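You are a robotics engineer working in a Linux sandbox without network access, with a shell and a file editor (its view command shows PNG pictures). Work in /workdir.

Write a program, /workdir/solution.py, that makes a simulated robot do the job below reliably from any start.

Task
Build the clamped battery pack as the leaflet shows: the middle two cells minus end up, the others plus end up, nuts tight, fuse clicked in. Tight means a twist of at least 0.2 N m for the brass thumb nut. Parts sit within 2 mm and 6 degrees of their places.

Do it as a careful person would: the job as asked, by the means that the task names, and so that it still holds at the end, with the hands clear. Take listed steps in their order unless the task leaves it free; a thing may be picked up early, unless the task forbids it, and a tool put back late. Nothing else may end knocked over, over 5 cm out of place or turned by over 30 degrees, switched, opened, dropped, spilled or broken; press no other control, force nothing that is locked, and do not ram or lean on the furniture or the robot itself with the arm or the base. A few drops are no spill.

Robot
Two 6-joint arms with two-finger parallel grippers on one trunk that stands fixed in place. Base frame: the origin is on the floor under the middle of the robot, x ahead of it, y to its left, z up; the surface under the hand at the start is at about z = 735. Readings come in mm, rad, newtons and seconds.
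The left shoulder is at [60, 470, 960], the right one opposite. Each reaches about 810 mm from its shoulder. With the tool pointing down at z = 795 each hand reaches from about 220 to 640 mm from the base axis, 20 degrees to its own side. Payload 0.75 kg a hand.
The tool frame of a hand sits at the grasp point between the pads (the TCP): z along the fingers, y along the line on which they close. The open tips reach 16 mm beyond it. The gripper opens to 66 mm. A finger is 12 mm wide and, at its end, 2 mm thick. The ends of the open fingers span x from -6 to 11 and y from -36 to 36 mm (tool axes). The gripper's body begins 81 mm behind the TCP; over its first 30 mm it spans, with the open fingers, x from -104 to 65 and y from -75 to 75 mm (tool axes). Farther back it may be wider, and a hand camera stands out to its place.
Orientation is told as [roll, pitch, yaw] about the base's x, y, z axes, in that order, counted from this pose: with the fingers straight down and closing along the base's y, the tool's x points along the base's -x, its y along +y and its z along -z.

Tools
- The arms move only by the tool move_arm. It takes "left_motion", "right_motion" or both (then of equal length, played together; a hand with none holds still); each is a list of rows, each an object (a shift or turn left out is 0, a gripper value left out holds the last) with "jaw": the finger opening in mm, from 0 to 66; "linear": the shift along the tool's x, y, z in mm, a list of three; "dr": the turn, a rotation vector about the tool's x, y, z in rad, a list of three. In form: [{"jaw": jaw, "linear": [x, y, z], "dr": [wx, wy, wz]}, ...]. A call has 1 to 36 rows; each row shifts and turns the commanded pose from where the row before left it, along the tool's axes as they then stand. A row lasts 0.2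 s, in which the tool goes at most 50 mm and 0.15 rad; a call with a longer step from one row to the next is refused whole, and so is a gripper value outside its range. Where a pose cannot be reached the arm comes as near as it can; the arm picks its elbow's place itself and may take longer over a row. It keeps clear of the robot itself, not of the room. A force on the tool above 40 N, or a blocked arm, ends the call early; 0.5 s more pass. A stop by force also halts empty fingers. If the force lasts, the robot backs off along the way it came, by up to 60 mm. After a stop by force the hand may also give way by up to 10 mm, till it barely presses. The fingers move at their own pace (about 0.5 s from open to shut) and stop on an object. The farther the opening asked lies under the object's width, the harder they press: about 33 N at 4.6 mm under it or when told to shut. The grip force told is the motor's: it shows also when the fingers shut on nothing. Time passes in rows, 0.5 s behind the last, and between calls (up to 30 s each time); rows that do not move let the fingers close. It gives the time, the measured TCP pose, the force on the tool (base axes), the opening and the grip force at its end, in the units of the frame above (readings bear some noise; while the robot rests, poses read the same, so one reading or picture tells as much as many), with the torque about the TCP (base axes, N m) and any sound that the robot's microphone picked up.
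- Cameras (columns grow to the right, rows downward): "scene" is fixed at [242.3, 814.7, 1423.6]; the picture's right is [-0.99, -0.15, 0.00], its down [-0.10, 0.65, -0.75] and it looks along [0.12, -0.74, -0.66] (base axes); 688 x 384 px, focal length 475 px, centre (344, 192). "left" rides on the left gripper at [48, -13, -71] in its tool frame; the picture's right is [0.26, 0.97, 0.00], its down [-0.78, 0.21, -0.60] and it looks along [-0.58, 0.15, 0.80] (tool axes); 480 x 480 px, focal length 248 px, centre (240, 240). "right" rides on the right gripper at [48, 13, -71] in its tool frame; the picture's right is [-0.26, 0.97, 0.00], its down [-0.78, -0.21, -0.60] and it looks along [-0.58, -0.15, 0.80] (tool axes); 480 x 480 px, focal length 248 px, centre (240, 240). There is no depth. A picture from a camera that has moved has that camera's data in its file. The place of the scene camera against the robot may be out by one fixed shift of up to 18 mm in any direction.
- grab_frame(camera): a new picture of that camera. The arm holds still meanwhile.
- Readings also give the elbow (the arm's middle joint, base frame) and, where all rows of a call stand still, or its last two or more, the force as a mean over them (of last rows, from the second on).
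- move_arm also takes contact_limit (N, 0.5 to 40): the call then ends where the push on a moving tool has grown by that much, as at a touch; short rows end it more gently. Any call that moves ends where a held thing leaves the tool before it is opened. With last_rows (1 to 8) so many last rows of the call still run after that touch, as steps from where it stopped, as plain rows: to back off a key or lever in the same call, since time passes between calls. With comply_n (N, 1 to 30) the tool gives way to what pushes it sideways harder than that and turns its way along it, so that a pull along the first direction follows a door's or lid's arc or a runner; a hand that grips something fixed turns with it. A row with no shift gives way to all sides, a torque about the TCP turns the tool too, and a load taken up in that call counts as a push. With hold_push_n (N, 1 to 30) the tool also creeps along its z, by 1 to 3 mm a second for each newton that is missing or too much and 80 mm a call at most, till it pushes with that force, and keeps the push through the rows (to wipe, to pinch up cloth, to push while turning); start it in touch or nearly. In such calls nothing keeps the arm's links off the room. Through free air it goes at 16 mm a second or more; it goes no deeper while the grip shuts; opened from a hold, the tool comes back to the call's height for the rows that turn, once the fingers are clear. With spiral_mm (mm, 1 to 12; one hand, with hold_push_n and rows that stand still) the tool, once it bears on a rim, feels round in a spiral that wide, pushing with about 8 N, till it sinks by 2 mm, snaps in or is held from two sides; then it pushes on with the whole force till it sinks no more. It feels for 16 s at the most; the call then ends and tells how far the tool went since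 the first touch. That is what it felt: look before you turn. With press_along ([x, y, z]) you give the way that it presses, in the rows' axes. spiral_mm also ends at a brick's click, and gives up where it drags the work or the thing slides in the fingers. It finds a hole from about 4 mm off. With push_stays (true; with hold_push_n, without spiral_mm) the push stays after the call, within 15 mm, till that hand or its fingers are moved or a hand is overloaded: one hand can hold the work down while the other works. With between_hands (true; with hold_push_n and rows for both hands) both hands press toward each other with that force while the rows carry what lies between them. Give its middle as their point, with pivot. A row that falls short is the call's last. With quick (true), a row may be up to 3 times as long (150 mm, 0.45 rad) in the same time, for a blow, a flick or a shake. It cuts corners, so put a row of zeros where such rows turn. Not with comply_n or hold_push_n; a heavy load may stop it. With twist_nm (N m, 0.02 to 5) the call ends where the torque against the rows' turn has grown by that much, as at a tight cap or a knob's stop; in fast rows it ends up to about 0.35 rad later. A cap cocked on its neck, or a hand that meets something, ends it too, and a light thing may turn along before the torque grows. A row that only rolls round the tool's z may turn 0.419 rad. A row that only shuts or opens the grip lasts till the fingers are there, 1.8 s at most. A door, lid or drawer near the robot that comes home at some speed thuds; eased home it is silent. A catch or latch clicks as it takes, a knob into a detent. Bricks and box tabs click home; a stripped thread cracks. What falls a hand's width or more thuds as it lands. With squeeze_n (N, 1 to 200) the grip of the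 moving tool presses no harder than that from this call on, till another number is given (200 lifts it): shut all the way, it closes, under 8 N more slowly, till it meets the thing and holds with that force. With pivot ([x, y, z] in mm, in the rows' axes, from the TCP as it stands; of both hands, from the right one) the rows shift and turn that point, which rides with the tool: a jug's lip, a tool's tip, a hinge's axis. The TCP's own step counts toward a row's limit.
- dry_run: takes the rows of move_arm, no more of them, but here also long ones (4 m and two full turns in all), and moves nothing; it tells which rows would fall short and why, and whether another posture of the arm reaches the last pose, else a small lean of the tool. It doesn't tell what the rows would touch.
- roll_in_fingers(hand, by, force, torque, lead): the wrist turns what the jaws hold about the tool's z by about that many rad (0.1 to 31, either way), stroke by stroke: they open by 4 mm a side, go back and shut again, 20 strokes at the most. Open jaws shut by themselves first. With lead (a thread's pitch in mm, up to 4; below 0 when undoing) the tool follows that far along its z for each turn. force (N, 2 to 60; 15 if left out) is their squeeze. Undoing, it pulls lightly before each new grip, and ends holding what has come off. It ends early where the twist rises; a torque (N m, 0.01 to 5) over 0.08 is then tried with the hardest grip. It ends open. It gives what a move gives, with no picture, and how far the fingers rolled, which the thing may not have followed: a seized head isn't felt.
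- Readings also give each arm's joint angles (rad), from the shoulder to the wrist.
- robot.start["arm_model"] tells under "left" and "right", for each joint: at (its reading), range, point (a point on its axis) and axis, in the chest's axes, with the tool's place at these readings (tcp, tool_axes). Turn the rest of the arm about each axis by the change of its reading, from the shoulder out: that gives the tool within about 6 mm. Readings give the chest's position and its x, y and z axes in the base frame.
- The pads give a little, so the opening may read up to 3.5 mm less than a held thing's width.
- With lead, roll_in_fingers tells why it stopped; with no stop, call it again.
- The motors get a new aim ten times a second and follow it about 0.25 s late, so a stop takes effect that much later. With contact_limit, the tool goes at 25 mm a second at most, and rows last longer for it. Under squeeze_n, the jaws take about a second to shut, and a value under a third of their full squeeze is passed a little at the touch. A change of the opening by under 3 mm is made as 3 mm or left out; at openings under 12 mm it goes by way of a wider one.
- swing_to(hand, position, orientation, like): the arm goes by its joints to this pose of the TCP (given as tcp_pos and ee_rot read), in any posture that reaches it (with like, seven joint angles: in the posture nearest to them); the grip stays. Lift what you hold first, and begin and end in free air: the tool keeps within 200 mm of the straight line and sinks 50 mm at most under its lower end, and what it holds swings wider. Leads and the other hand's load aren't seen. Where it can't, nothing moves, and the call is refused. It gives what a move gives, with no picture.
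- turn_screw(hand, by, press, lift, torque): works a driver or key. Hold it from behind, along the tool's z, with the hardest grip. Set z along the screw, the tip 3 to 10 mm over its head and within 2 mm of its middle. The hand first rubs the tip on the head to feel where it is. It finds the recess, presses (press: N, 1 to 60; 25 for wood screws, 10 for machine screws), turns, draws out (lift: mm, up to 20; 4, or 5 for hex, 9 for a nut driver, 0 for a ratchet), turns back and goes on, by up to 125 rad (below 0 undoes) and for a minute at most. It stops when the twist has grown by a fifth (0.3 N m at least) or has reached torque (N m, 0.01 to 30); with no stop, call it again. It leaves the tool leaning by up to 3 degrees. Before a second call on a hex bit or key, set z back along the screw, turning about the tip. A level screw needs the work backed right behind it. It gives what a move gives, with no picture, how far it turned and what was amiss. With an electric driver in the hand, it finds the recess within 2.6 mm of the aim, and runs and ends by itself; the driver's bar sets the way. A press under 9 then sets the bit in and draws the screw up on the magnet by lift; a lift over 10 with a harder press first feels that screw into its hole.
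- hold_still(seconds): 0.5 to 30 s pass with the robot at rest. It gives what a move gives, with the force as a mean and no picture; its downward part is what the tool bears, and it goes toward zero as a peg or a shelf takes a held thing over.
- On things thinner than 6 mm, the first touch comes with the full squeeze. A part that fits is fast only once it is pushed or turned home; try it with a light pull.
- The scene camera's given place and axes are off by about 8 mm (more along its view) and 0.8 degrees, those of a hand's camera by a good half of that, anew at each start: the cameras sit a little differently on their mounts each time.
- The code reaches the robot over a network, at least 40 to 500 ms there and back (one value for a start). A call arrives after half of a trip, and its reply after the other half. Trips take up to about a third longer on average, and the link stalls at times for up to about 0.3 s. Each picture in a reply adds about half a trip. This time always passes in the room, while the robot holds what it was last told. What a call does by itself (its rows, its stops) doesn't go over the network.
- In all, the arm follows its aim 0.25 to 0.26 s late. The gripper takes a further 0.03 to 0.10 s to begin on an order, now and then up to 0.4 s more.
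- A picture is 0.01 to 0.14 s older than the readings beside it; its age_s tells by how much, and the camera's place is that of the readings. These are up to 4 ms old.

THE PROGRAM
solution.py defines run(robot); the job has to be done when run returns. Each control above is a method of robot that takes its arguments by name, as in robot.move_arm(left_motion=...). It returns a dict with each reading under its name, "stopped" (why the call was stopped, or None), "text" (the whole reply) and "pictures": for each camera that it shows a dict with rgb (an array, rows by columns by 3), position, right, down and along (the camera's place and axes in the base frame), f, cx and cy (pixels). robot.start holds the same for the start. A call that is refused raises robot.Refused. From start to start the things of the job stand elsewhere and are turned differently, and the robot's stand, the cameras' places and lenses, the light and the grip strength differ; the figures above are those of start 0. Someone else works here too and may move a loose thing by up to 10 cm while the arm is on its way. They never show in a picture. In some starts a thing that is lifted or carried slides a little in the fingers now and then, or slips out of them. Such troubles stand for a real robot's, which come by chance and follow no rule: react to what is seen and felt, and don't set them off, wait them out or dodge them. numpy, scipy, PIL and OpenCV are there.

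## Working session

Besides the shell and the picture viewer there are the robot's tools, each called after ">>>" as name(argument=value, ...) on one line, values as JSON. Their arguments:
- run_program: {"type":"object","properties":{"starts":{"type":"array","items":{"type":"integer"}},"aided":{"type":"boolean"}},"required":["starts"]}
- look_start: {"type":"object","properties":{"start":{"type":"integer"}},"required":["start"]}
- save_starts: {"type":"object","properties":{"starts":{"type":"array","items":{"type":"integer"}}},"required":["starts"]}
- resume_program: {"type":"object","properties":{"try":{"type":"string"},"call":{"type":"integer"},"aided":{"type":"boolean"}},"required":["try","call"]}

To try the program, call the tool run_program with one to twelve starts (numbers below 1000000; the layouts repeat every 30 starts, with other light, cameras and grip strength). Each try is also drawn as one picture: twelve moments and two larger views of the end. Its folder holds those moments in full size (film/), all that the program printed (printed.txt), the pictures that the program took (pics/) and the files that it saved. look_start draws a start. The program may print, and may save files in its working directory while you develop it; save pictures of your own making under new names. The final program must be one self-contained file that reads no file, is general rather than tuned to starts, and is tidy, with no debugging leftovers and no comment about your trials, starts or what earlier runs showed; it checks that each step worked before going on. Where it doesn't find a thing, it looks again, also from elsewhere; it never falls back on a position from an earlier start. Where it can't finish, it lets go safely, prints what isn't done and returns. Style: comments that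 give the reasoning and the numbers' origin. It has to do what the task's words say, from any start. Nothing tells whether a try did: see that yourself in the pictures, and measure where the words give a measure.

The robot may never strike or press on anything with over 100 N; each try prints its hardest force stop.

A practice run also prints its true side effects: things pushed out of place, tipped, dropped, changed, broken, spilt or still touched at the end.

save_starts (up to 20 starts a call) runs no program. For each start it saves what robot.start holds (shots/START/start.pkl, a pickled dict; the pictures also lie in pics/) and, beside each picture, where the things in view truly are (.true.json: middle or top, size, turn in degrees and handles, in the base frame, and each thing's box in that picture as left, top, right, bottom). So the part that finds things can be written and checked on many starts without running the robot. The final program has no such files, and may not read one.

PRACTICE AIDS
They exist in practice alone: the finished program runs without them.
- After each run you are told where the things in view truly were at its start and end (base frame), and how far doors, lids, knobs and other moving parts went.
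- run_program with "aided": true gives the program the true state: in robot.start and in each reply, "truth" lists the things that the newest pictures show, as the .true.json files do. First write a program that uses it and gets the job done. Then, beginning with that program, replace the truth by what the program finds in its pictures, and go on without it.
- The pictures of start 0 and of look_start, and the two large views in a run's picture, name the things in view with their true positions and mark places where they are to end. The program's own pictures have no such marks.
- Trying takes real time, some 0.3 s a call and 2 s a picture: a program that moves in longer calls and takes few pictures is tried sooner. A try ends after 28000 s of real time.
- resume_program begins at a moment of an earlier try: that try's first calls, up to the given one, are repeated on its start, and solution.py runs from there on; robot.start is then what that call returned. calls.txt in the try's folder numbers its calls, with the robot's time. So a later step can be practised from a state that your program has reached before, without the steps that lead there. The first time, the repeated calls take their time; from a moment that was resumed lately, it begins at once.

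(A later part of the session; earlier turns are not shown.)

```bash
cd /workdir && cat src/a_geom.py src/b_arm.py src/c_shapes.py
```

```text
import functools
import math

import cv2
import numpy as np
from scipy.spatial import ConvexHull
from scipy.spatial.transform import Rotation

# ---------------------------------------------------------------------------
# Geometry.  Lengths are in mm, angles in rad, poses are 4 x 4 matrices.
# ---------------------------------------------------------------------------
DEG = math.pi / 180
X, Y, Z = np.eye(3)
TABLE = 735.0                              # height of the bench, from the task
BENCH = (200, 760), (-440, 640)            # the stretch of it, in x and y, that is searched
POINT_DOWN = np.diag([-1.0, 1.0, -1.0])    # the tool's axes at roll = pitch = yaw = 0
norm, inv = np.linalg.norm, np.linalg.inv


def rot(vector):
    return cv2.Rodrigues(np.asarray(vector, float))[0]


def rotvec(matrix):
    return Rotation.from_matrix(matrix[..., :3, :3]).as_rotvec()


def pose(place=(0, 0, 0), axes=np.eye(3)):
    """A pose, or an array of them where place or axes have leading axes."""
    out = np.zeros(np.broadcast_shapes(np.shape(place)[:-1], axes.shape[:-2]) + (4, 4))
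    out[..., :3, :3], out[..., :3, 3], out[..., 3, 3] = axes, place, 1
    return out


def flat(x, y, z=0.0, yaw=0.0):
    """Pose of a thing that stands level."""
    return pose((x, y, z), rot(Z * yaw))


def carry(frame, points):
    return np.asarray(points, float) @ frame[:3, :3].T + frame[:3, 3]


def step(six):
    """Pose of a shift (first three numbers) and a turn (last three)."""
    return pose(six[:3], rot(six[3:]))


def unstep(frame):
    return np.concatenate([frame[..., :3, 3], rotvec(frame)], -1)


def yaw_of(frame):
    return math.atan2(frame[1, 0], frame[0, 0])


def wrap(angle):
    return (angle + math.pi) % (2 * math.pi) - math.pi


def unit(vector):
    return vector / np.maximum(norm(vector, axis=-1, keepdims=True), 1e-9)


def grid(*axes):
    """All combinations of the values, one to a row."""
    return np.stack(np.meshgrid(*axes, indexing='ij'), -1).reshape(-1, len(axes)).astype(float)


def angle_between(a, b):
    return math.acos(np.clip(unit(a) @ unit(b), -1, 1))


def between(a, b, share):
    """The pose that lies this share of the way from a to b."""
    return a @ step(unstep(inv(a) @ b) * share)


def spread(shift, turn):
    """Information matrix of a pose known to these standard deviations (one or three each)."""
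    return np.diag(1 / np.r_[np.broadcast_to(shift, 3), np.broadcast_to(turn, 3)] ** 2)


# ---------------------------------------------------------------------------
# Arms.  Link lengths and joint ranges are those of robot.start["arm_model"].
# The "hand" frame has the tool's axes, with its origin midway between the
# very ends of the fingertips, because those are what has to be placed.
# ---------------------------------------------------------------------------
UPPER_ARM, ELBOW_OFFSET, FOREARM, WRIST_TO_TCP = 300.0, 60.0, 300.0, 199.8
LINK_TO_TOOL = np.array([[0, 0, 1], [0, 1, 0], [-1, 0, 0.0]])
JOINT_LOW = np.array([-3.0, -1.75, 0.36, -1.6, 0.25, -2.85])   # elbow bent, wrist not straight
JOINT_HIGH = np.array([3.0, 1.205, 3.0, 1.6, 2.1, 2.85])
TCP_TO_HAND = pose((3.3, 0, 15.7))
WIDEST = 66.0
# What the readings leave out, and about how large it is: six joint offsets, the shoulder's
# shift, the roll axis' shift, and the camera's turn about the fingertips.
ERROR_SPREAD = np.array([0.01, 0.02, 0.02, 0.04, 0.04, 0.04, 3, 3, 3, 0.5, 0.5, 0.004, 0.004, 0.004])


def about(axis, angle):
    """Rotations about one coordinate axis, for an array of angles."""
    out = np.zeros(np.shape(angle) + (3, 3))
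    i, j = (axis + 1) % 3, (axis + 2) % 3
    out[..., axis, axis] = 1
    out[..., i, i] = out[..., j, j] = np.cos(angle)
    out[..., j, i] = np.sin(angle)
    out[..., i, j] = -np.sin(angle)
    return out


def shoulder(sign):
    return np.array([60.0, 470.0 * sign, 960.0])


def tcp_pose(place, angles):
    return pose(place, Rotation.from_euler('xyz', angles).as_matrix() @ POINT_DOWN)


def forward(joints, sign):
    """TCP poses and elbow places for joint angles (any leading axes)."""
    q = np.moveaxis(joints, -1, 0)
    axes = about(2, -sign * q[0]) @ about(1, q[1])
    elbow = shoulder(sign) + axes @ [ELBOW_OFFSET, 0, UPPER_ARM]
    axes = axes @ about(1, q[2] - math.pi / 2)
    wrist = elbow + axes[..., 0] * FOREARM
    axes = axes @ about(0, -sign * q[3]) @ about(1, q[4]) @ about(0, -sign * q[5])
    return pose(wrist + axes[..., 0] * WRIST_TO_TCP, axes @ LINK_TO_TOOL), elbow


def inverse(tcp, sign):
    """Elbow-up joint angles for TCP poses.  Out of reach, the elbow comes out straight."""
    wrist = tcp[..., :3, 3] - WRIST_TO_TCP * tcp[..., :3, 2] - shoulder(sign)
    bearing = np.arctan2(wrist[..., 1], wrist[..., 0])
    span, upper = norm(wrist, axis=-1), math.hypot(UPPER_ARM, ELBOW_OFFSET)
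    kink = math.atan2(ELBOW_OFFSET, UPPER_ARM)
    rise = np.arccos(np.clip((upper ** 2 + span ** 2 - FOREARM ** 2) / (2 * upper * span), -1, 1))
    bend = np.arccos(np.clip((span ** 2 - upper ** 2 - FOREARM ** 2) / (2 * upper * FOREARM), -1, 1))
    lift, fold = np.arccos(wrist[..., 2] / span) - rise - kink, bend + kink
    forearm = about(2, bearing) @ about(1, lift + fold - math.pi / 2)
    rest = np.swapaxes(forearm, -1, -2) @ tcp[..., :3, :3] @ LINK_TO_TOOL.T
    return np.stack([-sign * bearing, lift, fold,
                     -sign * np.arctan2(rest[..., 1, 0], -rest[..., 2, 0]),
                     np.arccos(np.clip(rest[..., 0, 0], -1, 1)),
                     -sign * np.arctan2(rest[..., 0, 1], rest[..., 0, 2])], -1)


def jacobian(function, values, nudge=1e-6):
    middle = function(values)
    return middle, np.array([function(values + e) - middle for e in np.eye(len(values)) * nudge]).T / nudge


class Trouble(Exception):
    """A step did not go as planned."""


class Arm:
    """One arm: where its hand truly is, and moves that allow for the joints' friction."""

    def __init__(self, robot, side):
        self.robot, self.side, self.sign = robot, side, 1 if side == 'left' else -1
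        self.errors = np.zeros(len(ERROR_SPREAD))
        self.mount = None            # the camera's pose in the hand frame
        self.wood = np.zeros(3)      # the bench's colour in that camera
        self.held = None             # the thing in the fingers
        self.clasp = 0.0             # their opening when they took it
        self.command = None          # the TCP pose last commanded, None where that is not known
        self.read(robot.start)

    def read(self, reply):
        """Take in a reply.  The rounded joint angles are refined with the TCP and elbow readings."""
        get = lambda name: np.array(reply[f'{self.side}_{name}'], float)
        told = get('joint angles')[[0, 1, 3, 4, 5, 6]]
        tcp = tcp_pose(get('tcp_pos'), get('ee_rot'))

        def misfit(joints):
            at, elbow = forward(joints, self.sign)
            off = unstep(inv(tcp) @ at)
            return np.r_[off[:3] / 0.1, (elbow - get('elbow')) / 0.1, off[3:] / 7e-4, (joints - told) / 7e-4]

        off, slope = jacobian(misfit, told)
        self.joints = told - np.linalg.lstsq(slope, off, rcond=None)[0]
        self.jaw, self.force, self.torque = float(get('gripper_width')), get('ft_force'), get('wrist_torque')
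        self.text, self.heard = reply['text'], reply.get('heard') or ''

    def hand_at(self, joints, errors=None):
        errors = self.errors if errors is None else errors
        tcp = forward(joints + errors[:6], self.sign)[0]
        return pose(errors[6:9]) @ tcp @ pose((*errors[9:11], 0)) @ TCP_TO_HAND

    def camera_at(self, joints, errors):
        return self.hand_at(joints, errors) @ pose(axes=rot(errors[11:])) @ self.mount

    def joints_for(self, hands):
        tcp = pose(-self.errors[6:9]) @ hands @ inv(pose((*self.errors[9:11], 0)) @ TCP_TO_HAND)
        return inverse(tcp, self.sign) - self.errors[:6]

    def reaches(self, hands, margin=0.0):
        joints = self.joints_for(hands)
        return ((joints > JOINT_LOW + margin) & (joints < JOINT_HIGH - margin)).all(-1)

    @property
    def hand(self):
        return self.hand_at(self.joints)

    def lag(self, joints, way):
        """How far each joint rests from its command after moving the given way (-1 to 1).

        Measured in free air: a sag under gravity, and a friction band that at
        the shoulder grows with the wrist's distance from it.
        """
        tcp = forward(joints, self.sign)[0]
        out = norm((tcp[:3, 3] - WRIST_TO_TCP * tcp[:3, 2] - shoulder(self.sign))[:2])
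        sag = np.array([0, 0.054 * out - 0.5, 8.5, 0, -0.8, 0])
        band = np.array([2.4, 0.026 * out + 9.5, 9.0, 2.2, 4.5, 3.0])
        return (sag - band * way) / 1000

    def jump(self, joints):
        """Swing to these joint angles, which also makes the commanded pose known."""
        tcp = forward(joints, self.sign)[0]
        place, turn = tcp[:3, 3].round(1), Rotation.from_matrix(tcp[:3, :3] @ POINT_DOWN).as_euler('xyz').round(3)
        self.read(self.robot.swing_to(hand=self.side, position=place.tolist(), orientation=turn.tolist(),
                                      like=np.insert(joints, 2, 0).tolist()))
        self.command = tcp_pose(place, turn)

    def play(self, commands, jaw=None, **options):
        """Command these joint angles row by row.  Tells whether all rows ran."""
        if self.command is None:
            self.jump(self.joints - self.lag(self.joints, 0))      # this leaves the arm where it is
        rows = []
        for tcp in forward(np.array(commands), self.sign)[0]:
            move = unstep(inv(self.command) @ tcp)
            for left in range(int(max(norm(move[:3]) / 48, norm(move[3:]) / 0.145)) + 1, 0, -1):   # a row's limits
                # The robot takes rows to 0.1 mm and 0.1 mrad; summing just those keeps the command exact.
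                move = unstep(inv(self.command) @ tcp) / left
                move = np.r_[move[:3].round(1), move[3:].round(4)]
                self.command = self.command @ step(move)
                rows.append({'linear': move[:3].tolist(), 'dr': move[3:].tolist()})
        if jaw is not None:
            rows[0]['jaw'] = float(jaw)
        for first in range(0, len(rows), 36):
            reply = self.robot.move_arm(**{f'{self.side}_motion': rows[first:first + 36]}, **options)
            self.read(reply)
            if reply['stopped']:
                self.command = None
                raise Trouble(f'the {self.side} arm {reply["stopped"]}')
            if self.held and not self.holds():
                raise Trouble(f'the {self.held.shape.name} has slipped out of the fingers')
            if 'out of reach' in self.text or 'would meet' in self.text:
                self.command = None
                return False
        return True

    def holds(self):
        """Whether the fingers, which are told to shut, still stand as far apart as when they took their load."""
        return self.held is not None and self.jaw > self.clasp - 3

    def follow(self, path, **options):
        """Go through these joint angles, each commanded with the lag that its way there brings."""
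        path = np.vstack([self.joints, path])
        # Under a milliradian or so a joint does better to stay where it is stuck.
        ways = np.tanh(np.diff(path, axis=0) * min(len(path) - 1, 6) / 1e-3)
        commands = [q - self.lag(q, way) for q, way in zip(path[1:], ways)]
        # A first row takes up most of the friction, or the lighter joints would set off before the shoulder.
        return self.play([path[0] - self.lag(path[0], 0.7 * ways[0])] + commands, **options)

    def straight(self, start, end, pace):
        """Joint angles along a straight move of the hand, by `pace` mm a row."""
        move = unstep(inv(start) @ end)
        count = int(max(norm(move[:3]) / pace, norm(move[3:]) / 0.1)) + 1
        return self.joints_for(np.array([between(start, end, (i + 1) / count) for i in range(count)]))

    def line(self, hand, pace=10.0, **options):
        return self.follow(self.straight(self.hand, hand, pace), **options)

    def land(self, hand, aside, tall, back=Z * 7, tries=4):
        """Come to rest within `aside` mm of a pose sideways and `tall` mm in height.

        The joints stick about a millimetre off, anew each time, so a poor landing is simply done again.
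        """
        aim = hand
        for attempt in range(tries):
            above = pose(back) @ aim
            self.follow(np.vstack([self.straight(self.hand, above, 10), self.straight(above, aim, 4)]))
            off = self.hand[:3, 3] - hand[:3, 3]
            if norm(off[:2]) < aside * (1 + attempt / 8) and abs(off[2]) < tall * (1 + attempt / 8):
                return True
            aim = pose(-np.clip(off, -3, 3) / (attempt + 2)) @ aim       # allow for the mean miss so far
        return False

    def press(self, force, rows, **options):
        """Push along the fingers with a force while these rows run.  Tells whether a limit ended them early."""
        reply = self.robot.move_arm(**{f'{self.side}_motion': rows}, hold_push_n=force, **options)
        self.read(reply)
        self.command = None
        return bool(reply['stopped'])

    def grip(self, jaw, **options):
        self.read(self.robot.move_arm(**{f'{self.side}_motion': [{'jaw': float(jaw)}]}, **options))


# ---------------------------------------------------------------------------
# Shapes.  Sizes were measured in close pictures of the parts.  In a part's own
# frame z counts from its underside and +x points to the pack's plus end.
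# ---------------------------------------------------------------------------
class Shape:
    """Edges to look for, and the solids that the part is made of."""

    def __init__(self, name, ends=2, crease=1.0):
        self.name = name
        self.crease = crease               # how much an edge counts where both of its faces show
        self.ends = ends                   # 1: its two ends differ, 2: they are alike, 0: it is round
        self.edges = np.zeros((0, 13))     # point, tangent, normals of the two faces that meet, weight
        self.boxes, self.posts = [], []

    def add(self, points, tangent, face, other_face, weight):
        columns = [np.broadcast_to(c, points.shape) for c in (points, tangent, face, other_face)]
        self.edges = np.vstack([self.edges, np.c_[np.hstack(columns), np.full(len(points), weight)]])
        return self

    def line(self, start, end, face=Z, other_face=Z, weight=1.0, gap=2.5):
        way = np.subtract(end, start)
        shares = np.linspace(0, 1, max(2, int(norm(way) / gap)) + 2)[1:-1, None]
        return self.add(start + shares * way, unit(way), face, other_face, weight)

    def rectangle(self, x, y, half_x, half_y, z, weight=1.0, gap=1.5):
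        corners = [(x + i * half_x, y + j * half_y, z) for i, j in ((1, 1), (-1, 1), (-1, -1), (1, -1))]
        for k in range(4):
            self.line(corners[k - 1], corners[k], weight=weight, gap=gap)
        return self

    def ring(self, x, y, radius, z, weight=1.0, face=Z, wall=False):
        """A circle on a face, on a wall (with no face), or where the two meet."""
        out = about(2, np.linspace(0, 2 * math.pi, max(12, int(2.5 * radius)), endpoint=False))[..., 0]
        face = out if face is None else face
        return self.add(out * radius + (x, y, z), np.cross(Z, out), face, out if wall else face, weight)

    def box(self, half_x, half_y, low, high, corner=0.0, foot=0.3, gap=2.5, x=0.0):
        """A block.  Its foot counts little by default, as it lies in the block's own shadow."""
        for out, along, depth, length in ((X, Y, half_x, half_y), (Y, X, half_y, half_x)):
            for side in (out, -out):
                middle, reach = X * x + side * depth, along * (length - corner)
                self.line(middle - reach + Z * high, middle + reach + Z * high, side, Z, 1.0, gap)
                self.line(middle - reach + Z * low, middle + reach + Z * low, side, -Z, foot, gap)
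        for i, j in ((1, 1), (-1, 1), (-1, -1), (1, -1)) if not corner else ():
            upright = np.array([x + i * half_x, j * half_y, 0])
            self.line(upright + Z * low, upright + Z * high, i * X, j * Y, 0.7, gap)
        return self.solid((x - half_x, -half_y, low), (x + half_x, half_y, high))

    def solid(self, low, high):
        self.boxes.append(np.array([low, high], float))
        return self

    def post(self, x, y, radius, low, high, weight=1.0, foot=0.3, top=1.0):
        self.posts.append((x, y, radius, low, high, weight))
        return self.ring(x, y, radius, high, top, Z, True).ring(x, y, radius, low, foot, -Z, True)

    def samples(self, eye):
        """Points, tangents and weights of the edges that face an eye, with the posts' silhouettes."""
        edges = self.edges.copy()
        sight = unit(eye - edges[:, :3])
        one, other = (sight * edges[:, 6:9]).sum(1) > 0.08, (sight * edges[:, 9:12]).sum(1) > 0.08
        edges[one & other, 12] *= self.crease
        parts = [edges[(one | other) & (edges[:, 12] > 0)]]
        for x, y, radius, low, high, weight in self.posts:
            away = eye[:2] - (x, y)
            half = math.acos(min(1, radius / norm(away)))
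            for angle in math.atan2(away[1], away[0]) + np.array([half, -half]) if half > 0.3 else ():
                foot = np.array([x + radius * math.cos(angle), y + radius * math.sin(angle), 0])
                parts.append(Shape('').line(foot + Z * low, foot + Z * high, weight=weight).edges)
        edges = np.vstack(parts)
        broadside = norm(np.cross(edges[:, 3:6], unit(eye - edges[:, :3])), axis=1)     # seen end on, an edge says little
        return edges[:, :3], edges[:, 3:6], edges[:, 12] * broadside

    def hides(self, points, eye, grow=-0.4):
        """Which points the solids, grown by so much, hide from the eye."""
        ray = eye - points
        ray[np.abs(ray) < 1e-6] = 1e-6
        hidden = np.zeros(len(points), bool)
        for low, high in self.boxes:
            a, b = (low - grow - points) / ray, (high + grow - points) / ray
            hidden |= np.maximum(np.minimum(a, b).max(1), 0) < np.minimum(np.maximum(a, b).min(1), 1)
        for x, y, radius, low, high, _ in self.posts:
            off, square = points[:, :2] - (x, y), (ray[:, :2] ** 2).sum(1)
            nearest = -(off * ray[:, :2]).sum(1) / square
            half = np.sqrt(np.maximum(nearest ** 2 - ((off ** 2).sum(1) - (radius + grow) ** 2) / square, 0))
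            a, b = (low - grow - points[:, 2]) / ray[:, 2], (high + grow - points[:, 2]) / ray[:, 2]
            hidden |= (np.maximum(np.maximum(nearest - half, np.minimum(a, b)), 0)
                       < np.minimum(np.minimum(nearest + half, np.maximum(a, b)), 1))
        return hidden

    def skin(self):
        """Points about 3 mm apart on the solids, for working out clearances."""
        span = lambda low, high: np.linspace(low, high, int((high - low) / 3) + 2)
        parts = []
        for low, high in self.boxes:
            points = grid(*map(span, low, high))
            parts.append(points[((points == low) | (points == high))[:, :2].any(1) | (points[:, 2] == high[2])])
        for x, y, radius, low, high, _ in self.posts:
            angle, z = grid(span(0, 2 * math.pi * radius)[1:] / radius, span(low, high)).T
            parts.append(np.c_[x + radius * np.cos(angle), y + radius * np.sin(angle), z])
        return np.vstack(parts)

    def hulls(self):
        """The corners of each solid."""
        return [grid(*box.T) for box in self.boxes] + [
            np.array([(x + i, y + j, z) for i, j in circle(radius) for z in (low, high)])
            for x, y, radius, low, high, _ in self.posts]

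    def middle(self):
        return (self.skin.min(0) + self.skin.max(0)) / 2


ROD_X, ROD_TOP = 50.0, 102.0
SLOTS = [(x, y) for x in (-24.0, 0.0, 24.0) for y in (-12.0, 12.0)]


def slab(name, half_y, top, ends, divider=None):
    """One of the four big parts: 124 long with round corners, and perhaps two plate pockets in a 2 mm ridge."""
    shape = Shape(name, ends).box(62, half_y, 0, top, corner=5)
    if divider:
        ridge = top + 2
        shape.edges = shape.edges[(np.abs(shape.edges[:, 0]) > 42) | (shape.edges[:, 2] < 1)]
        for side in (1, -1):
            shape.line((-40, 28.1 * side, ridge), (40, 28.1 * side, ridge), Y * side, Z)
            shape.line((divider + 0.6 * side, -24, ridge), (divider + 0.6 * side, 24, ridge), weight=0.5)
            shape.solid((-41, 26.1 * side - 2, top), (41, 26.1 * side + 2, ridge))
            shape.solid((38.4 * side - 2.6, -28, top), (38.4 * side + 2.6, 28, ridge))
        shape.rectangle(0, 0, 35.7, 24.1, ridge, 0.3, 2.5)
    return shape


def bored(shape, top, rod_hole, cell_hole=None):
    for x in (-ROD_X, ROD_X):
        shape.ring(x, 0, rod_hole, top)
    for x, y in SLOTS if cell_hole else ():
        shape.ring(x, y, cell_hole, top)
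    return shape


def labelled(shape, top):
    """The red plus label and the black minus label."""
    return shape.rectangle(51, -19, 8, 5, top).rectangle(-51, -19, 8, 5, top)


def with_rods(shape):
    for x in (-ROD_X, ROD_X):
        shape.post(x, 0, 2.9, 10, ROD_TOP - 1, weight=0.6, foot=0, top=0.5).ring(x, 0, 1.9, ROD_TOP, 0.5)      # chamfered
    return shape


BASE = with_rods(labelled(slab('base', 29, 10, 1, divider=-12), 10))
BASE.edges[BASE.edges[:, 2] == 0, 2] = 2       # its sides end 2 mm over the bench
LOWER = bored(slab('lower frame', 28, 12, 2), 12, 4.1, 10)
UPPER = bored(slab('upper frame', 28, 7, 1, divider=12), 7, 3.5, 9.5)
TERMINAL = bored(labelled(slab('terminal plate', 28, 8, 1), 8), 8, 3.5)
TERMINAL.box(17, 7, 8, 19, foot=1, gap=1.5).rectangle(0, 0, 11.2, 2, 19, 0.5)      # the fuse holder and its slot
TERMINAL.post(24, 18.5, 4.3, 8, 15, top=0.3).post(-24, 18.5, 4.3, 8, 15, top=0.3)
NARROW = Shape('narrow plate', crease=0.15).box(10.5, 23, 0, 4, corner=2, foot=1, gap=1.5)
WIDE = Shape('wide plate', crease=0.15).box(22.5, 23, 0, 4, corner=2, foot=1, gap=1.5)
CELL = Shape('cell', 0).post(0, 0, 9, 0.8, 64.5, weight=0.6, foot=0.6, top=0)       # z points to its plus end
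CELL.ring(0, 0, 7.35, 0.1, 2.0, -Z).ring(0, 0, 9, 9.3, 1.5, None)                   # the minus cap and the black band
CELL.ring(0, 0, 9, 63, 0.6, None).ring(0, 0, 7.95, 64.5, 2.0).ring(0, 0, 3.45, 65.2, 0.7)      # the plus cap
SLEEVE = Shape('sleeve', 0).post(0, 0, 8, 0, 46).ring(0, 0, 3.3, 46).ring(0, 0, 3.3, 0, face=-Z)
NUT = Shape('nut', 0).post(0, 0, 12.4, 5, 14, foot=0.6).ring(0, 0, 2.7, 14, 2.0)
NUT.post(0, 0, 7, 0, 5, weight=0.2, foot=0, top=0)
FUSE = Shape('fuse').box(14.3, 4.35, 10, 30, foot=0.7, gap=1.5)
FUSE.box(4.1, 0.5, 0, 10, foot=1, gap=1.5, x=6).box(4.1, 0.5, 0, 10, foot=1, gap=1.5, x=-6)
RODS = with_rods(Shape('rods'))
SLABS, PLATES = (BASE, LOWER, UPPER, TERMINAL), (NARROW, WIDE)
COUNTS = {BASE: 1, LOWER: 1, UPPER: 1, TERMINAL: 1, WIDE: 2, NARROW: 2, CELL: 6, SLEEVE: 2, NUT: 2, FUSE: 1}


class Stance:
    """A way that a part can rest on the bench, and the pattern of colour that it then shows."""

    def __init__(self, shape, rests, pattern, usual=True):
        self.shape, self.rests = shape, rests      # its possible poses in the pattern's frame
        self.pattern = pattern                     # (colour, height, points, weight); weight below 0: not this colour
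        self.usual = usual                         # False: only after a fall
        self.round = shape.ends == 0 and rests[0][2, 2] > 0.5


def oblong(colour, half_x, half_y, z):
    def rim(grow):
        corners = np.array([(1, 1), (-1, 1), (-1, -1), (1, -1), (1, 1)]) * (half_x + grow, half_y + grow)
        return np.vstack([np.linspace(a, b, 11)[1::2] for a, b in zip(corners, corners[1:])])
    return [(colour, z, rim(-2.5), 0.5), (colour, z, rim(3), -0.5)]


def circle(radius):
    return about(2, np.linspace(0, 2 * math.pi, 12, endpoint=False))[:, :2, 0] * radius


def washer(colour, radius, z):
    return [(colour, z, circle(0.68 * radius), 0.5), (colour, z, circle(0.5), -0.25),
            (colour, z, circle(radius + 3), -0.25)]


def standing_cell(floor, in_block):
    """A bright cap over a purple side, with or without the block's grey round it."""
    return [('white', floor + 65, circle(4.5), 0.3), ('white', floor + 65, circle(9.5), -0.2),
            *(('purple', floor + z, np.zeros((1, 2)), 0.1) for z in (24, 32, 40)),
            ('grey', BLOCK_TOP, circle(14), 0.2 if in_block else -0.2)]


def lying(length, radius):
    """A thing on its side, its middle over the origin, pointing either way along x."""
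    return [pose(Z * radius, rot(Z * turn) @ rot(Y * 90 * DEG) @ rot(Z * 90 * DEG)) @ pose(-Z * length / 2)
            for turn in (0, math.pi)]


EITHER_WAY = [pose(), flat(0, 0, 0, math.pi)]
END_OVER_END = pose(Z * 65, rot(X * math.pi))                # of a cell
LOOKALIKE = {BASE: EITHER_WAY[1], UPPER: EITHER_WAY[1], TERMINAL: EITHER_WAY[1], CELL: END_OVER_END,
             WIDE: flat(0, 0, 0, 90 * DEG)}
RACK, BLOCK_FLOOR, BLOCK_TOP, FUSE_STAND = 12, 4, 20, 6      # how high the rack, cell block and stand carry their parts
WELL = Shape('cell block').solid((-21, -21, 0), (21, 21, BLOCK_TOP))
STANCES = [
    Stance(UPPER, EITHER_WAY, oblong('orange', 62, 28, 7)),
    Stance(LOWER, [pose()], oblong('grey', 62, 28, 12)),
    Stance(BASE, EITHER_WAY, oblong('grey', 62, 29, 10)),
    Stance(TERMINAL, EITHER_WAY, oblong('grey', 62, 28, 8)),
    *(Stance(plate, [pose(Z * z)], oblong('orange', half, 23, z + 4))
      for plate, half in ((WIDE, 22.5), (NARROW, 10.5)) for z in (RACK, 0)),
    Stance(CELL, [pose(Z * BLOCK_FLOOR), pose(Z * BLOCK_FLOOR) @ END_OVER_END], standing_cell(BLOCK_FLOOR, True)),
    Stance(CELL, [pose(), END_OVER_END], standing_cell(0, False)),
    Stance(CELL, lying(65, 9)[:1], oblong('purple', 29, 9, 9), usual=False),
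    Stance(SLEEVE, [pose()], washer('white', 8, 46)),
    Stance(SLEEVE, lying(46, 8)[:1], oblong('white', 23, 8, 8), usual=False),
    Stance(NUT, [pose()], washer('yellow', 12.4, 14)),
    Stance(FUSE, [pose(Z * FUSE_STAND)], oblong('yellow', 14.5, 4.5, FUSE_STAND + 30)),
    Stance(FUSE, lying(40, 4.5), oblong('yellow', 10, 14.5, 9)),
]


def finger_edges(jaw):
    """The fingers' edges that their own camera sees against the bench, in the hand frame."""
    shape = Shape('fingers')
    for side in (1, -1):
        for start, end, weight, gap in (((4.8, 0, 0), (-4.9, 0, 0), 1, 1),
                                        ((-4.9, 0, 0), (-26.7, 6.05, -60.7), 1, 2),
                                        ((4.8, 2.03, 0), (12.7, 19.1, -39), 1, 1.5),
                                        ((-2, 2, -19.5), (-21, 7.4, -71.7), 0.5, 2)):
            shape.line(*(np.add(p, Y * jaw / 2) * (1, side, 1) for p in (start, end)), X, -Z, weight, gap)
    return shape


def finger_hulls(jaw):
    """Corners of the convex pieces of both fingers: tapered blade, knuckle and carriage."""
    pieces = [[(x, y, 0) for x in (-4.9, 4.8) for y in (0, 2)]
              + [(x, y, z) for x, z in ((16.1, -55.7), (-28.5, -65.7)) for y in (5, 26.5)],
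              [(x, y, z) for x, z in ((16.1, -54.7), (26, -62), (26.5, -71), (20, -85), (-33.5, -85), (-33.5, -70),
                                      (-26.5, -60.7)) for y in (5, 27)]]
    return [(np.array(piece) + Y * jaw / 2) * (1, side, 1) for piece in pieces for side in (1, -1)]
```

```bash
cd /workdir && cat src/d_vision.py
```

```text
# ---------------------------------------------------------------------------
# Vision.  A part is found by its colour and outline, then its edges are
# fitted to the picture to a fraction of a pixel.
# ---------------------------------------------------------------------------
SIGHT_RANGE = 470.0       # farther off, a pixel covers 2 mm and the small parts blur
MAP_PITCH = 2.0
MAP = np.stack(np.meshgrid(*(np.arange(*span, MAP_PITCH) for span in BENCH), indexing='ij'), -1)


class Fit:
    """A shape's pose in a camera's frame, and what the picture alone says about it."""

    def __init__(self, view, place, slope, misfit, share, shown):
        self.arm, self.joints, self.place = view.arm, view.joints, place
        self.share = share       # of the edges that should show, so many were found
        self.shown = shown       # of all edges that face the camera, so many are not hidden
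        self.merit = share - np.abs(misfit).mean() / 2
        basis, self.root = np.linalg.qr(slope)
        self.offset = basis.T @ misfit

    def misfit(self, place):
        """Six numbers, in standard deviations, for how badly another pose would match the picture."""
        return self.root @ unstep(inv(self.place) @ place) - self.offset

    @property
    def pose(self):
        return self.arm.camera_at(self.joints, self.arm.errors) @ self.place


class View:
    """One picture of a hand camera."""

    def __init__(self, picture, arm, hiding=(1, -1)):
        self.picture, self.rgb, self.focal = picture, picture['rgb'], picture['f']
        self.centre = np.array([picture['cx'], picture['cy']]) - 0.5
        self.arm, self.joints, self.jaw = arm, arm.joints, arm.jaw
        self.smooth = cv2.GaussianBlur(self.rgb.astype('f4'), (0, 0), 0.6)
        # Brightness and two colour differences: copper on wood differs in colour more than in brightness.
        self.image = cv2.transform(self.smooth, np.array([[.33, .34, .33], [1, -1, 0], [.4, .4, -.8]], 'f4'))
        self.covered, self.colours = np.zeros(self.rgb.shape[:2], 'u1'), {}
        for corners in finger_hulls(self.jaw) if arm.mount is not None else ():
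            if np.sign(corners[:, 1].mean()) in hiding:
                self.cover(carry(inv(arm.mount), corners), 3)

    @property
    def camera(self):
        return self.arm.camera_at(self.joints, self.arm.errors)

    def cover(self, points, margin):
        """Leave out what a convex thing with these corners (camera frame) covers."""
        cv2.fillConvexPoly(self.covered, self.hull(points), 1)
        cv2.polylines(self.covered, [self.hull(points)], True, 1, 2 * margin)

    def hull(self, points):
        return cv2.convexHull(np.clip(self.pixels(points), -3000, 3000).round().astype('i4'))

    def pixels(self, points):
        return points[..., :2] / np.maximum(points[..., 2:], 1) * self.focal + self.centre

    def shows(self, pixels):
        inside = ((pixels > 3) & (pixels < np.array(self.covered.shape[::-1]) - 4)).all(-1)
        column, row = np.moveaxis(np.where(inside[..., None], pixels + 0.5, 0).astype(int), -1, 0)
        return inside & (self.covered[row, column] == 0)

    def faces(self, point):
        seen = carry(inv(self.camera), point)
        return norm(seen) < SIGHT_RANGE and np.abs(seen[:2]).max() < seen[2] * 1.1

    def outline(self, shape, place, blockers=()):
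        """The edge samples that should show: points, pixels, normals in the picture, and weights."""
        eye = inv(place)[:3, 3]
        points, tangents, weights = shape.samples(eye)
        seen = carry(place, points)
        pixels = self.pixels(seen)
        keep = self.shows(pixels) & (seen[:, 2] > 10) & ~shape.hides(points, eye)
        for other, at in blockers:
            keep &= ~other.hides(carry(inv(at), seen), inv(at)[:3, 3], 0.3)
        along = unit(self.pixels(carry(place, points + 0.1 * tangents)) - pixels)
        return points[keep], pixels[keep], along[keep, ::-1] * (1, -1), weights[keep]

    def seek_edges(self, pixels, normals, reach):
        """Offset and contrast of the most likely edge within `reach` pixels along each normal."""
        offsets = np.arange(-2 * reach - 3, 2 * reach + 4) * 0.5
        profile = 0
        for aside in (-1, 0, 1):
            at = (pixels + normals[:, ::-1] * (aside, -aside))[:, None] + normals[:, None] * offsets[:, None]
            profile = profile + cv2.remap(self.image, at.astype('f4'), None, cv2.INTER_CUBIC,
                                          borderMode=cv2.BORDER_REPLICATE) / 3
        rise, offsets = norm(profile[:, 2:] - profile[:, :-2], axis=2), offsets[2:-2]
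        peak = (rise[:, 1:-1] >= rise[:, :-2]) & (rise[:, 1:-1] > rise[:, 2:])
        score = peak * np.sqrt(rise[:, 1:-1]) * np.exp(-0.7 * (offsets / reach) ** 2)
        rows, best = np.arange(len(pixels)), score.argmax(1)
        before, top, after = (rise[rows, best + k] for k in range(3))
        found = score[rows, best] > 0
        return found * (offsets[best] + 0.25 * (before - after) / np.minimum(before - 2 * top + after, -1e-6)), found * top

    def fit(self, shape, guess, prior, blockers=(), reaches=(4, 3, 2, 2)):
        """Move a shape from a guess (camera frame) till its edges lie on the picture's.  None if too little shows."""
        place = guess
        for reach in reaches:
            points, pixels, normals, weights = self.outline(shape, place, blockers)
            if len(points) < 10:
                return None
            offsets, contrast = self.seek_edges(pixels, normals, reach)
            goals = (pixels * normals).sum(1) + offsets
            for turn in range(4):
                seen = carry(place, points)
                misfit = goals - (self.pixels(seen) * normals).sum(1)
                slope = np.c_[normals, -(normals * seen[:, :2]).sum(1) / seen[:, 2]] * self.focal / seen[:, 2:]
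                slope = slope @ place[:3, :3]
                # Faint edges and outliers count less.  Neighbours err alike, hence all of 0.8 px a sample.
                trust = np.sqrt(weights / (1 + 25 / (contrast ** 2 + 1e-9)) / (1 + (4 * misfit / reach) ** 2)) / 0.8
                slope = np.c_[slope, np.cross(points, slope)] * trust[:, None]
                if turn < 3:
                    place = place @ step(np.linalg.solve(slope.T @ slope + prior, slope.T @ (misfit * trust)
                                                         - prior @ unstep(inv(guess) @ place)))
        found = weights @ ((np.abs(misfit) < 1) & (contrast > 4))
        whole = shape.samples(inv(place)[:3, 3])[2].sum()
        return Fit(self, place, slope, misfit * trust, found / weights.sum(), weights.sum() / whole)

    def grain(self):
        """Direction of the edge at each pixel, as cosine and sine of twice its angle; fades where there is none."""
        image = cv2.GaussianBlur(self.image, (0, 0), 1.0)
        across, down = cv2.Sobel(image, -1, 1, 0) / 8, cv2.Sobel(image, -1, 0, 1) / 8
        xx, yy, xy = (across ** 2).sum(2), (down ** 2).sum(2), (across * down).sum(2)
        return np.dstack([xx - yy, 2 * xy]) / (xx + yy + 6)[..., None] * (1 - self.covered[..., None])

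    def match(self, shape, places, blockers=()):
        """For many nearby poses (camera frame): how well the picture's edges run along the shape's."""
        points, _, normals, weights = self.outline(shape, places[len(places) // 2], blockers)
        if len(points) < 10:
            return np.zeros(len(places))
        wanted = np.c_[normals[:, 0] ** 2 - normals[:, 1] ** 2, 2 * normals.prod(1)] * (weights / weights.sum())[:, None]
        return np.concatenate([(self.sample(self.grain, part, points) * wanted).sum((1, 2))
                               for part in np.array_split(places, len(places) // 4000 + 1)])

    def sample(self, image, places, points):
        seen = points @ np.swapaxes(places[:, :3, :3], 1, 2) + places[:, None, :3, 3]
        return cv2.remap(image, self.pixels(seen).astype('f4'), None, cv2.INTER_LINEAR)

    def sight(self, shape, guess, span, sink=1.0, lean=0.005, blockers=()):
        """Fit a thing that rests within `span` mm of a pose (base frame).

        Its height and tilt are taken as known to `sink` mm and `lean` rad.
        """
        camera, middle = inv(self.camera), carry(guess, shape.middle)
        still = shape.ends == 0 and abs(guess[2, 2]) > 0.9
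        across = np.linspace(-span, span, 13)
        turns = [0] if still else np.linspace(-1, 1, 7) * min(0.2, span / norm(shape.middle - shape.skin, axis=1).max())
        tries = grid(across, across, sink * np.array([-1.5, 0, 1.5] if sink > 3 else [0]), turns)
        places = camera @ pose(tries[:, :3] + middle, about(2, tries[:, 3])) @ pose(-middle) @ guess
        best = places[self.match(shape, places, [(other, camera @ at) for other, at in blockers]).argmax()]
        return self.refine(shape, self.camera @ best, spread((span, span, sink), (lean, lean, 0.1)), blockers,
                           (6, 4, 3, 2, 2) if sink > 3 else (3, 2, 2))

    def refine(self, shape, guess, prior, blockers, reaches=(3, 2, 2)):
        """Fit a thing from a close guess.  The guess, its prior and the blockers are in the base frame."""
        camera, axes = inv(self.camera), np.kron(np.eye(2), guess[:3, :3])
        return self.fit(shape, camera @ guess, axes.T @ prior @ axes, [(other, camera @ at) for other, at in blockers], reaches)

    def sight_held(self, shape, grip, doubt, blockers=()):
        """Fit the thing in the fingers.

        Between flat pads it can only shift along x and z and turn about y; `doubt` gives by about how much.
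        """
        # A finger hides some of it only where the thing or the camera stands out past that finger.
        across = np.append(carry(grip, shape.skin)[:, 1], self.arm.mount[1, 3])
        view = View(self.picture, self.arm, [side for side in (1, -1) if (side * across).max() > self.jaw / 2 + 2])
        camera, pitches = inv(self.camera), (0.8, 0.8, 0.02)
        tries = grid(*(np.arange(-n, n + 1) * pitch for n, pitch in zip(3 * (np.array(doubt) // pitches), pitches)))
        places = camera @ self.arm.hand_at(self.joints) @ pose(np.insert(tries[:, :2], 1, 0, 1), about(1, tries[:, 2])) @ grip
        blockers = [(other, camera @ at) for other, at in blockers]
        # Where the picture leaves it open, the thing has most likely not moved.
        place = places[(view.match(shape, places, blockers) - 0.015 * norm(tries / doubt, axis=1)).argmax()]
        slope = jacobian(lambda six: unstep(grip @ step(six) @ inv(grip)), np.zeros(6))[1]
        return view.fit(shape, place, slope.T @ spread((doubt[0], 0.3, doubt[1] / 2), (0.008, doubt[2] / 2, 0.008)) @ slope,
                        blockers, (3, 2, 2))

    def tint(self):
        """Log of red over green, of blue over green, and of brightness, each against the bench's wood."""
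        red, green, blue = np.moveaxis(np.log(self.smooth + 4) - self.arm.wood, -1, 0)
        return red - green, blue - green, (red + green + blue) / 3

    def colour(self, name):
        """1 where a pixel has this colour, -1 where not.  Limits lie between the parts' measured tints."""
        if not self.colours:
            red, blue, bright = self.tint
            glare = self.smooth[..., 0] > 246        # on copper and brass, red saturates first
            self.colours = {'wood': (np.abs(red) < 0.075) & (np.abs(blue) < 0.11) & (bright > -0.8),
                            'grey': (blue > 0.13) & (blue < 0.42) & (red < -0.03),
                            'white': (blue > 0.06) & (blue < 0.42) & (red < 0.03) & (bright > -0.35),
                            'purple': blue > 0.48,
                            'orange': (red > 0.13) & (blue < 0) | glare & (blue < 0.12),
                            'yellow': (blue < -0.2) & (red < 0.22) | glare & (red < 0)}
        return (2 * self.colours[name].astype('f4') - 1) * (1 - self.covered)

    def overhead(self, image, z):
        """An image of this picture laid on the MAP, as if all in it lay so high over the bench."""
        (left, front), size = MAP[0, 0], MAP.shape[1::-1]
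        plane = inv(self.camera)[:3] @ [[0, MAP_PITCH, left], [MAP_PITCH, 0, front], [0, 0, TABLE + z], [0, 0, 1]]
        lens = np.c_[np.eye(3, 2) * self.focal, [*self.centre, 1]]
        eye, along = self.camera[:3, 3], self.camera[:3, 2]
        x, y, z = MAP[:, :1, 0] - eye[0], MAP[:1, :, 1] - eye[1], TABLE - eye[2]
        near = (x ** 2 + z ** 2 < SIGHT_RANGE ** 2 - y ** 2) & (x * along[0] + z * along[2] > 30 - y * along[1])
        return cv2.warpPerspective(image, lens @ plane, size, flags=cv2.INTER_LINEAR | cv2.WARP_INVERSE_MAP) * near

    def bare(self):
        """Where on the MAP this picture shows bare bench: the colour of wood, and no edges near."""
        shade = cv2.GaussianBlur(self.tint[2], (0, 0), 1.0)
        rough = np.hypot(cv2.Sobel(shade, -1, 1, 0), cv2.Sobel(shade, -1, 0, 1)) / 8 > 0.035
        plain = (self.colour('wood') > 0) & ~rough
        return self.overhead(cv2.erode(plain.astype('f4'), np.ones((5, 5))), 0) > 0.9

    def clear_of(self, things):
        """1 where the picture shows none of these things, else 0."""
        clear = np.ones(self.covered.shape, 'u1')
        for thing in things:
            for corners in thing.shape.hulls:
                seen = carry(inv(self.camera) @ thing.pose, corners)
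                if seen[:, 2].min() > 10:
                    cv2.fillConvexPoly(clear, self.hull(seen), 0)
        return clear

    def candidates(self, stance, known):
        """Poses on the bench where a stance's pattern of colour shows, the best first."""
        clear = self.clear_of(known)
        layers = [(self.overhead(self.colour(name) * clear, z), points, weight)
                  for name, z, points, weight in stance.pattern]
        scores, yaws = np.zeros((2, *MAP.shape[:2]))
        for yaw in [0] if stance.round else np.arange(0, math.pi, (5 if stance.shape in SLABS else 10) * DEG):
            score = 0
            for layer, points, weight in layers:
                cells = np.round(points @ rot(Z * yaw)[:2, :2].T / MAP_PITCH).astype(int)
                half = np.abs(cells).max()
                padded, (rows, columns) = np.pad(layer, half), layer.shape
                score = score + sum(padded[i:i + rows, j:j + columns] for i, j in cells + half) * (weight / len(cells))
            yaws[score > scores] = yaw
            scores = np.maximum(score, scores)
        found = []
        while len(found) < 8 and scores.max() > 0.4:
            best = np.unravel_index(scores.argmax(), scores.shape)
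            found.append(flat(*MAP[best], TABLE, yaws[best]))
            scores[norm(MAP - MAP[best], axis=2) < (40 if stance.shape in SLABS else 14)] = 0
        return found

    def polarity(self, at, blockers):
        """Above 0 where a cell at this pose has its black band at the minus end, below 0 where at the other."""
        place = inv(self.camera) @ at
        eye = inv(place)[:3, 3]
        facing = math.atan2(eye[1], eye[0]) + np.linspace(-0.8, 0.8, 9)
        votes = 0
        for z, way in ((4.5, -1), (60.5, 1)):
            points = np.c_[9 * np.cos(facing), 9 * np.sin(facing), np.full(9, z)]
            seen = carry(place, points)
            keep = self.shows(self.pixels(seen))
            for other, where in blockers:
                keep &= ~other.hides(carry(inv(where) @ at, points), inv(where)[:3] @ self.camera[:, 3], 1)
            wide = min(4, 6 * self.focal * norm(eye[:2]) / norm(seen[4]) ** 2)       # the band, in pixels
            votes += way * wide * keep @ self.sample(self.colour('purple'), place[None], points)[0] / 9
        return votes

    def likeness(self, stance, at):
        """How well the picture shows a stance's pattern at this pose: 1 is perfect."""
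        place = (inv(self.camera) @ at)[None]
        return sum(weight * self.sample(self.colour(name), place, np.insert(points, 2, z, axis=1)).mean()
                   for name, z, points, weight in stance.pattern)


def find_mount(views, sign):
    """The camera's pose in the hand frame, from the fingers at several openings."""
    along, right = unit(np.array([-0.578, 0.152 * sign, 0.802])), np.array([0.256 * sign, 0.967, 0])   # from the task
    right = unit(right - along * (along @ right))
    told = inv(pose((48, -13 * sign, -71), np.c_[right, np.cross(along, right), along])) @ TCP_TO_HAND
    hand = told
    for span in (17, 2):
        places = hand @ pose(grid(*[np.linspace(-span, span, 21)] * 3))
        hand = places[sum(view.match(finger_edges(view.jaw), places) for view in views).argmax()]
    fits = [view.fit(finger_edges(view.jaw), hand, spread(5, 0.05)) for view in views]
    if min(fit.share if fit else 0 for fit in fits) < 0.5:
        raise Trouble('the fingers do not show clearly')
    # The mount's turn is told to about a third of a degree, its place only to several mm.
    misfit = lambda six: np.concatenate([unstep(inv(told) @ hand @ step(six)) / np.repeat([6, 0.006], 3)]
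                                        + [fit.misfit(hand @ step(six)) for fit in fits])
    off, slope = jacobian(misfit, np.zeros(6))
    return inv(hand @ step(-np.linalg.lstsq(slope, off, rcond=None)[0]))


def find_wood(views):
    """The bench's colour in one camera: most of what it sees of the middle of the bench is bare wood."""
    samples = []
    for view in views:
        seen = carry(inv(view.camera), grid(np.arange(280, 620, 10), np.arange(0, 350, 10), [TABLE]))
        column, row = view.pixels(seen)[view.shows(view.pixels(seen)) & (seen[:, 2] > 10)].round().astype(int).T
        samples.append(view.smooth[row, column])
    return np.median(np.log(np.vstack(samples) + 4), 0)


def calibrate(arms, stays):
    """Fit the arms' errors to all sightings.

    A stay is a thing with the fits made while it stood untouched.  It stands
    level at a known height, so only its place and turn on the bench are free.
    """
    fits = [fit for stay in stays for fit in stay.fits]
    owner = np.array([k for k, stay in enumerate(stays) for _ in stay.fits])
    camera = np.array([arms.index(fit.arm) for fit in fits])
    joints, roots, offsets, undo = (np.array(list(map(get, fits))) for get in (
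        lambda f: f.joints, lambda f: f.root, lambda f: f.offset, lambda f: inv(f.place)))

    def misfits(error, move):
        cameras = np.zeros((len(fits), 4, 4))
        for k, arm in enumerate(arms):
            cameras[camera == k] = arm.camera_at(joints[camera == k], arm.errors + error)
        poses = np.array([stay.pose for stay in stays])
        poses = pose(poses[:, :3, 3] + (*move[:2], 0), rot(Z * move[2]) @ poses[:, :3, :3])
        return (roots @ unstep(undo @ inv(cameras) @ poses[owner])[..., None])[..., 0] - offsets

    count = len(ERROR_SPREAD)
    for _ in range(5):
        off, slope = jacobian(lambda v: misfits(v[:count], v[count:]).ravel(), np.zeros(count + 3))
        off, slope = off.reshape(-1, 6), slope.reshape(len(fits), 6, -1)
        badness = (off ** 2).sum(1)
        trust = 1 / np.sqrt(1 + badness / max(12, 2 * np.median(badness)))      # a wrong match must not count
        full = np.zeros((len(fits), 6, 2 * count + 3 * len(stays)))
        for row, part, k, j in zip(full, slope, camera, owner):
            row[:, k * count:(k + 1) * count], row[:, 2 * count + 3 * j:][:, :3] = part[:, :count], part[:, count:]
        full = (full * trust[:, None, None]).reshape(6 * len(fits), -1)
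        hold = np.r_[ERROR_SPREAD, ERROR_SPREAD, np.tile([50, 50, 0.1], len(stays))] ** -2.0
        known = np.r_[arms[0].errors, arms[1].errors, np.zeros(3 * len(stays))]
        change = -np.linalg.solve(full.T @ full + np.diag(hold), full.T @ (off * trust[:, None]).ravel() + hold * known)
        for k, arm in enumerate(arms):
            arm.errors = arm.errors + change[k * count:(k + 1) * count]
        for stay, (x, y, yaw) in zip(stays, change[2 * count:].reshape(-1, 3)):
            stay.pose = pose(stay.pose[:3, 3] + (x, y, 0), rot(Z * yaw) @ stay.pose[:3, :3])
    return badness
```

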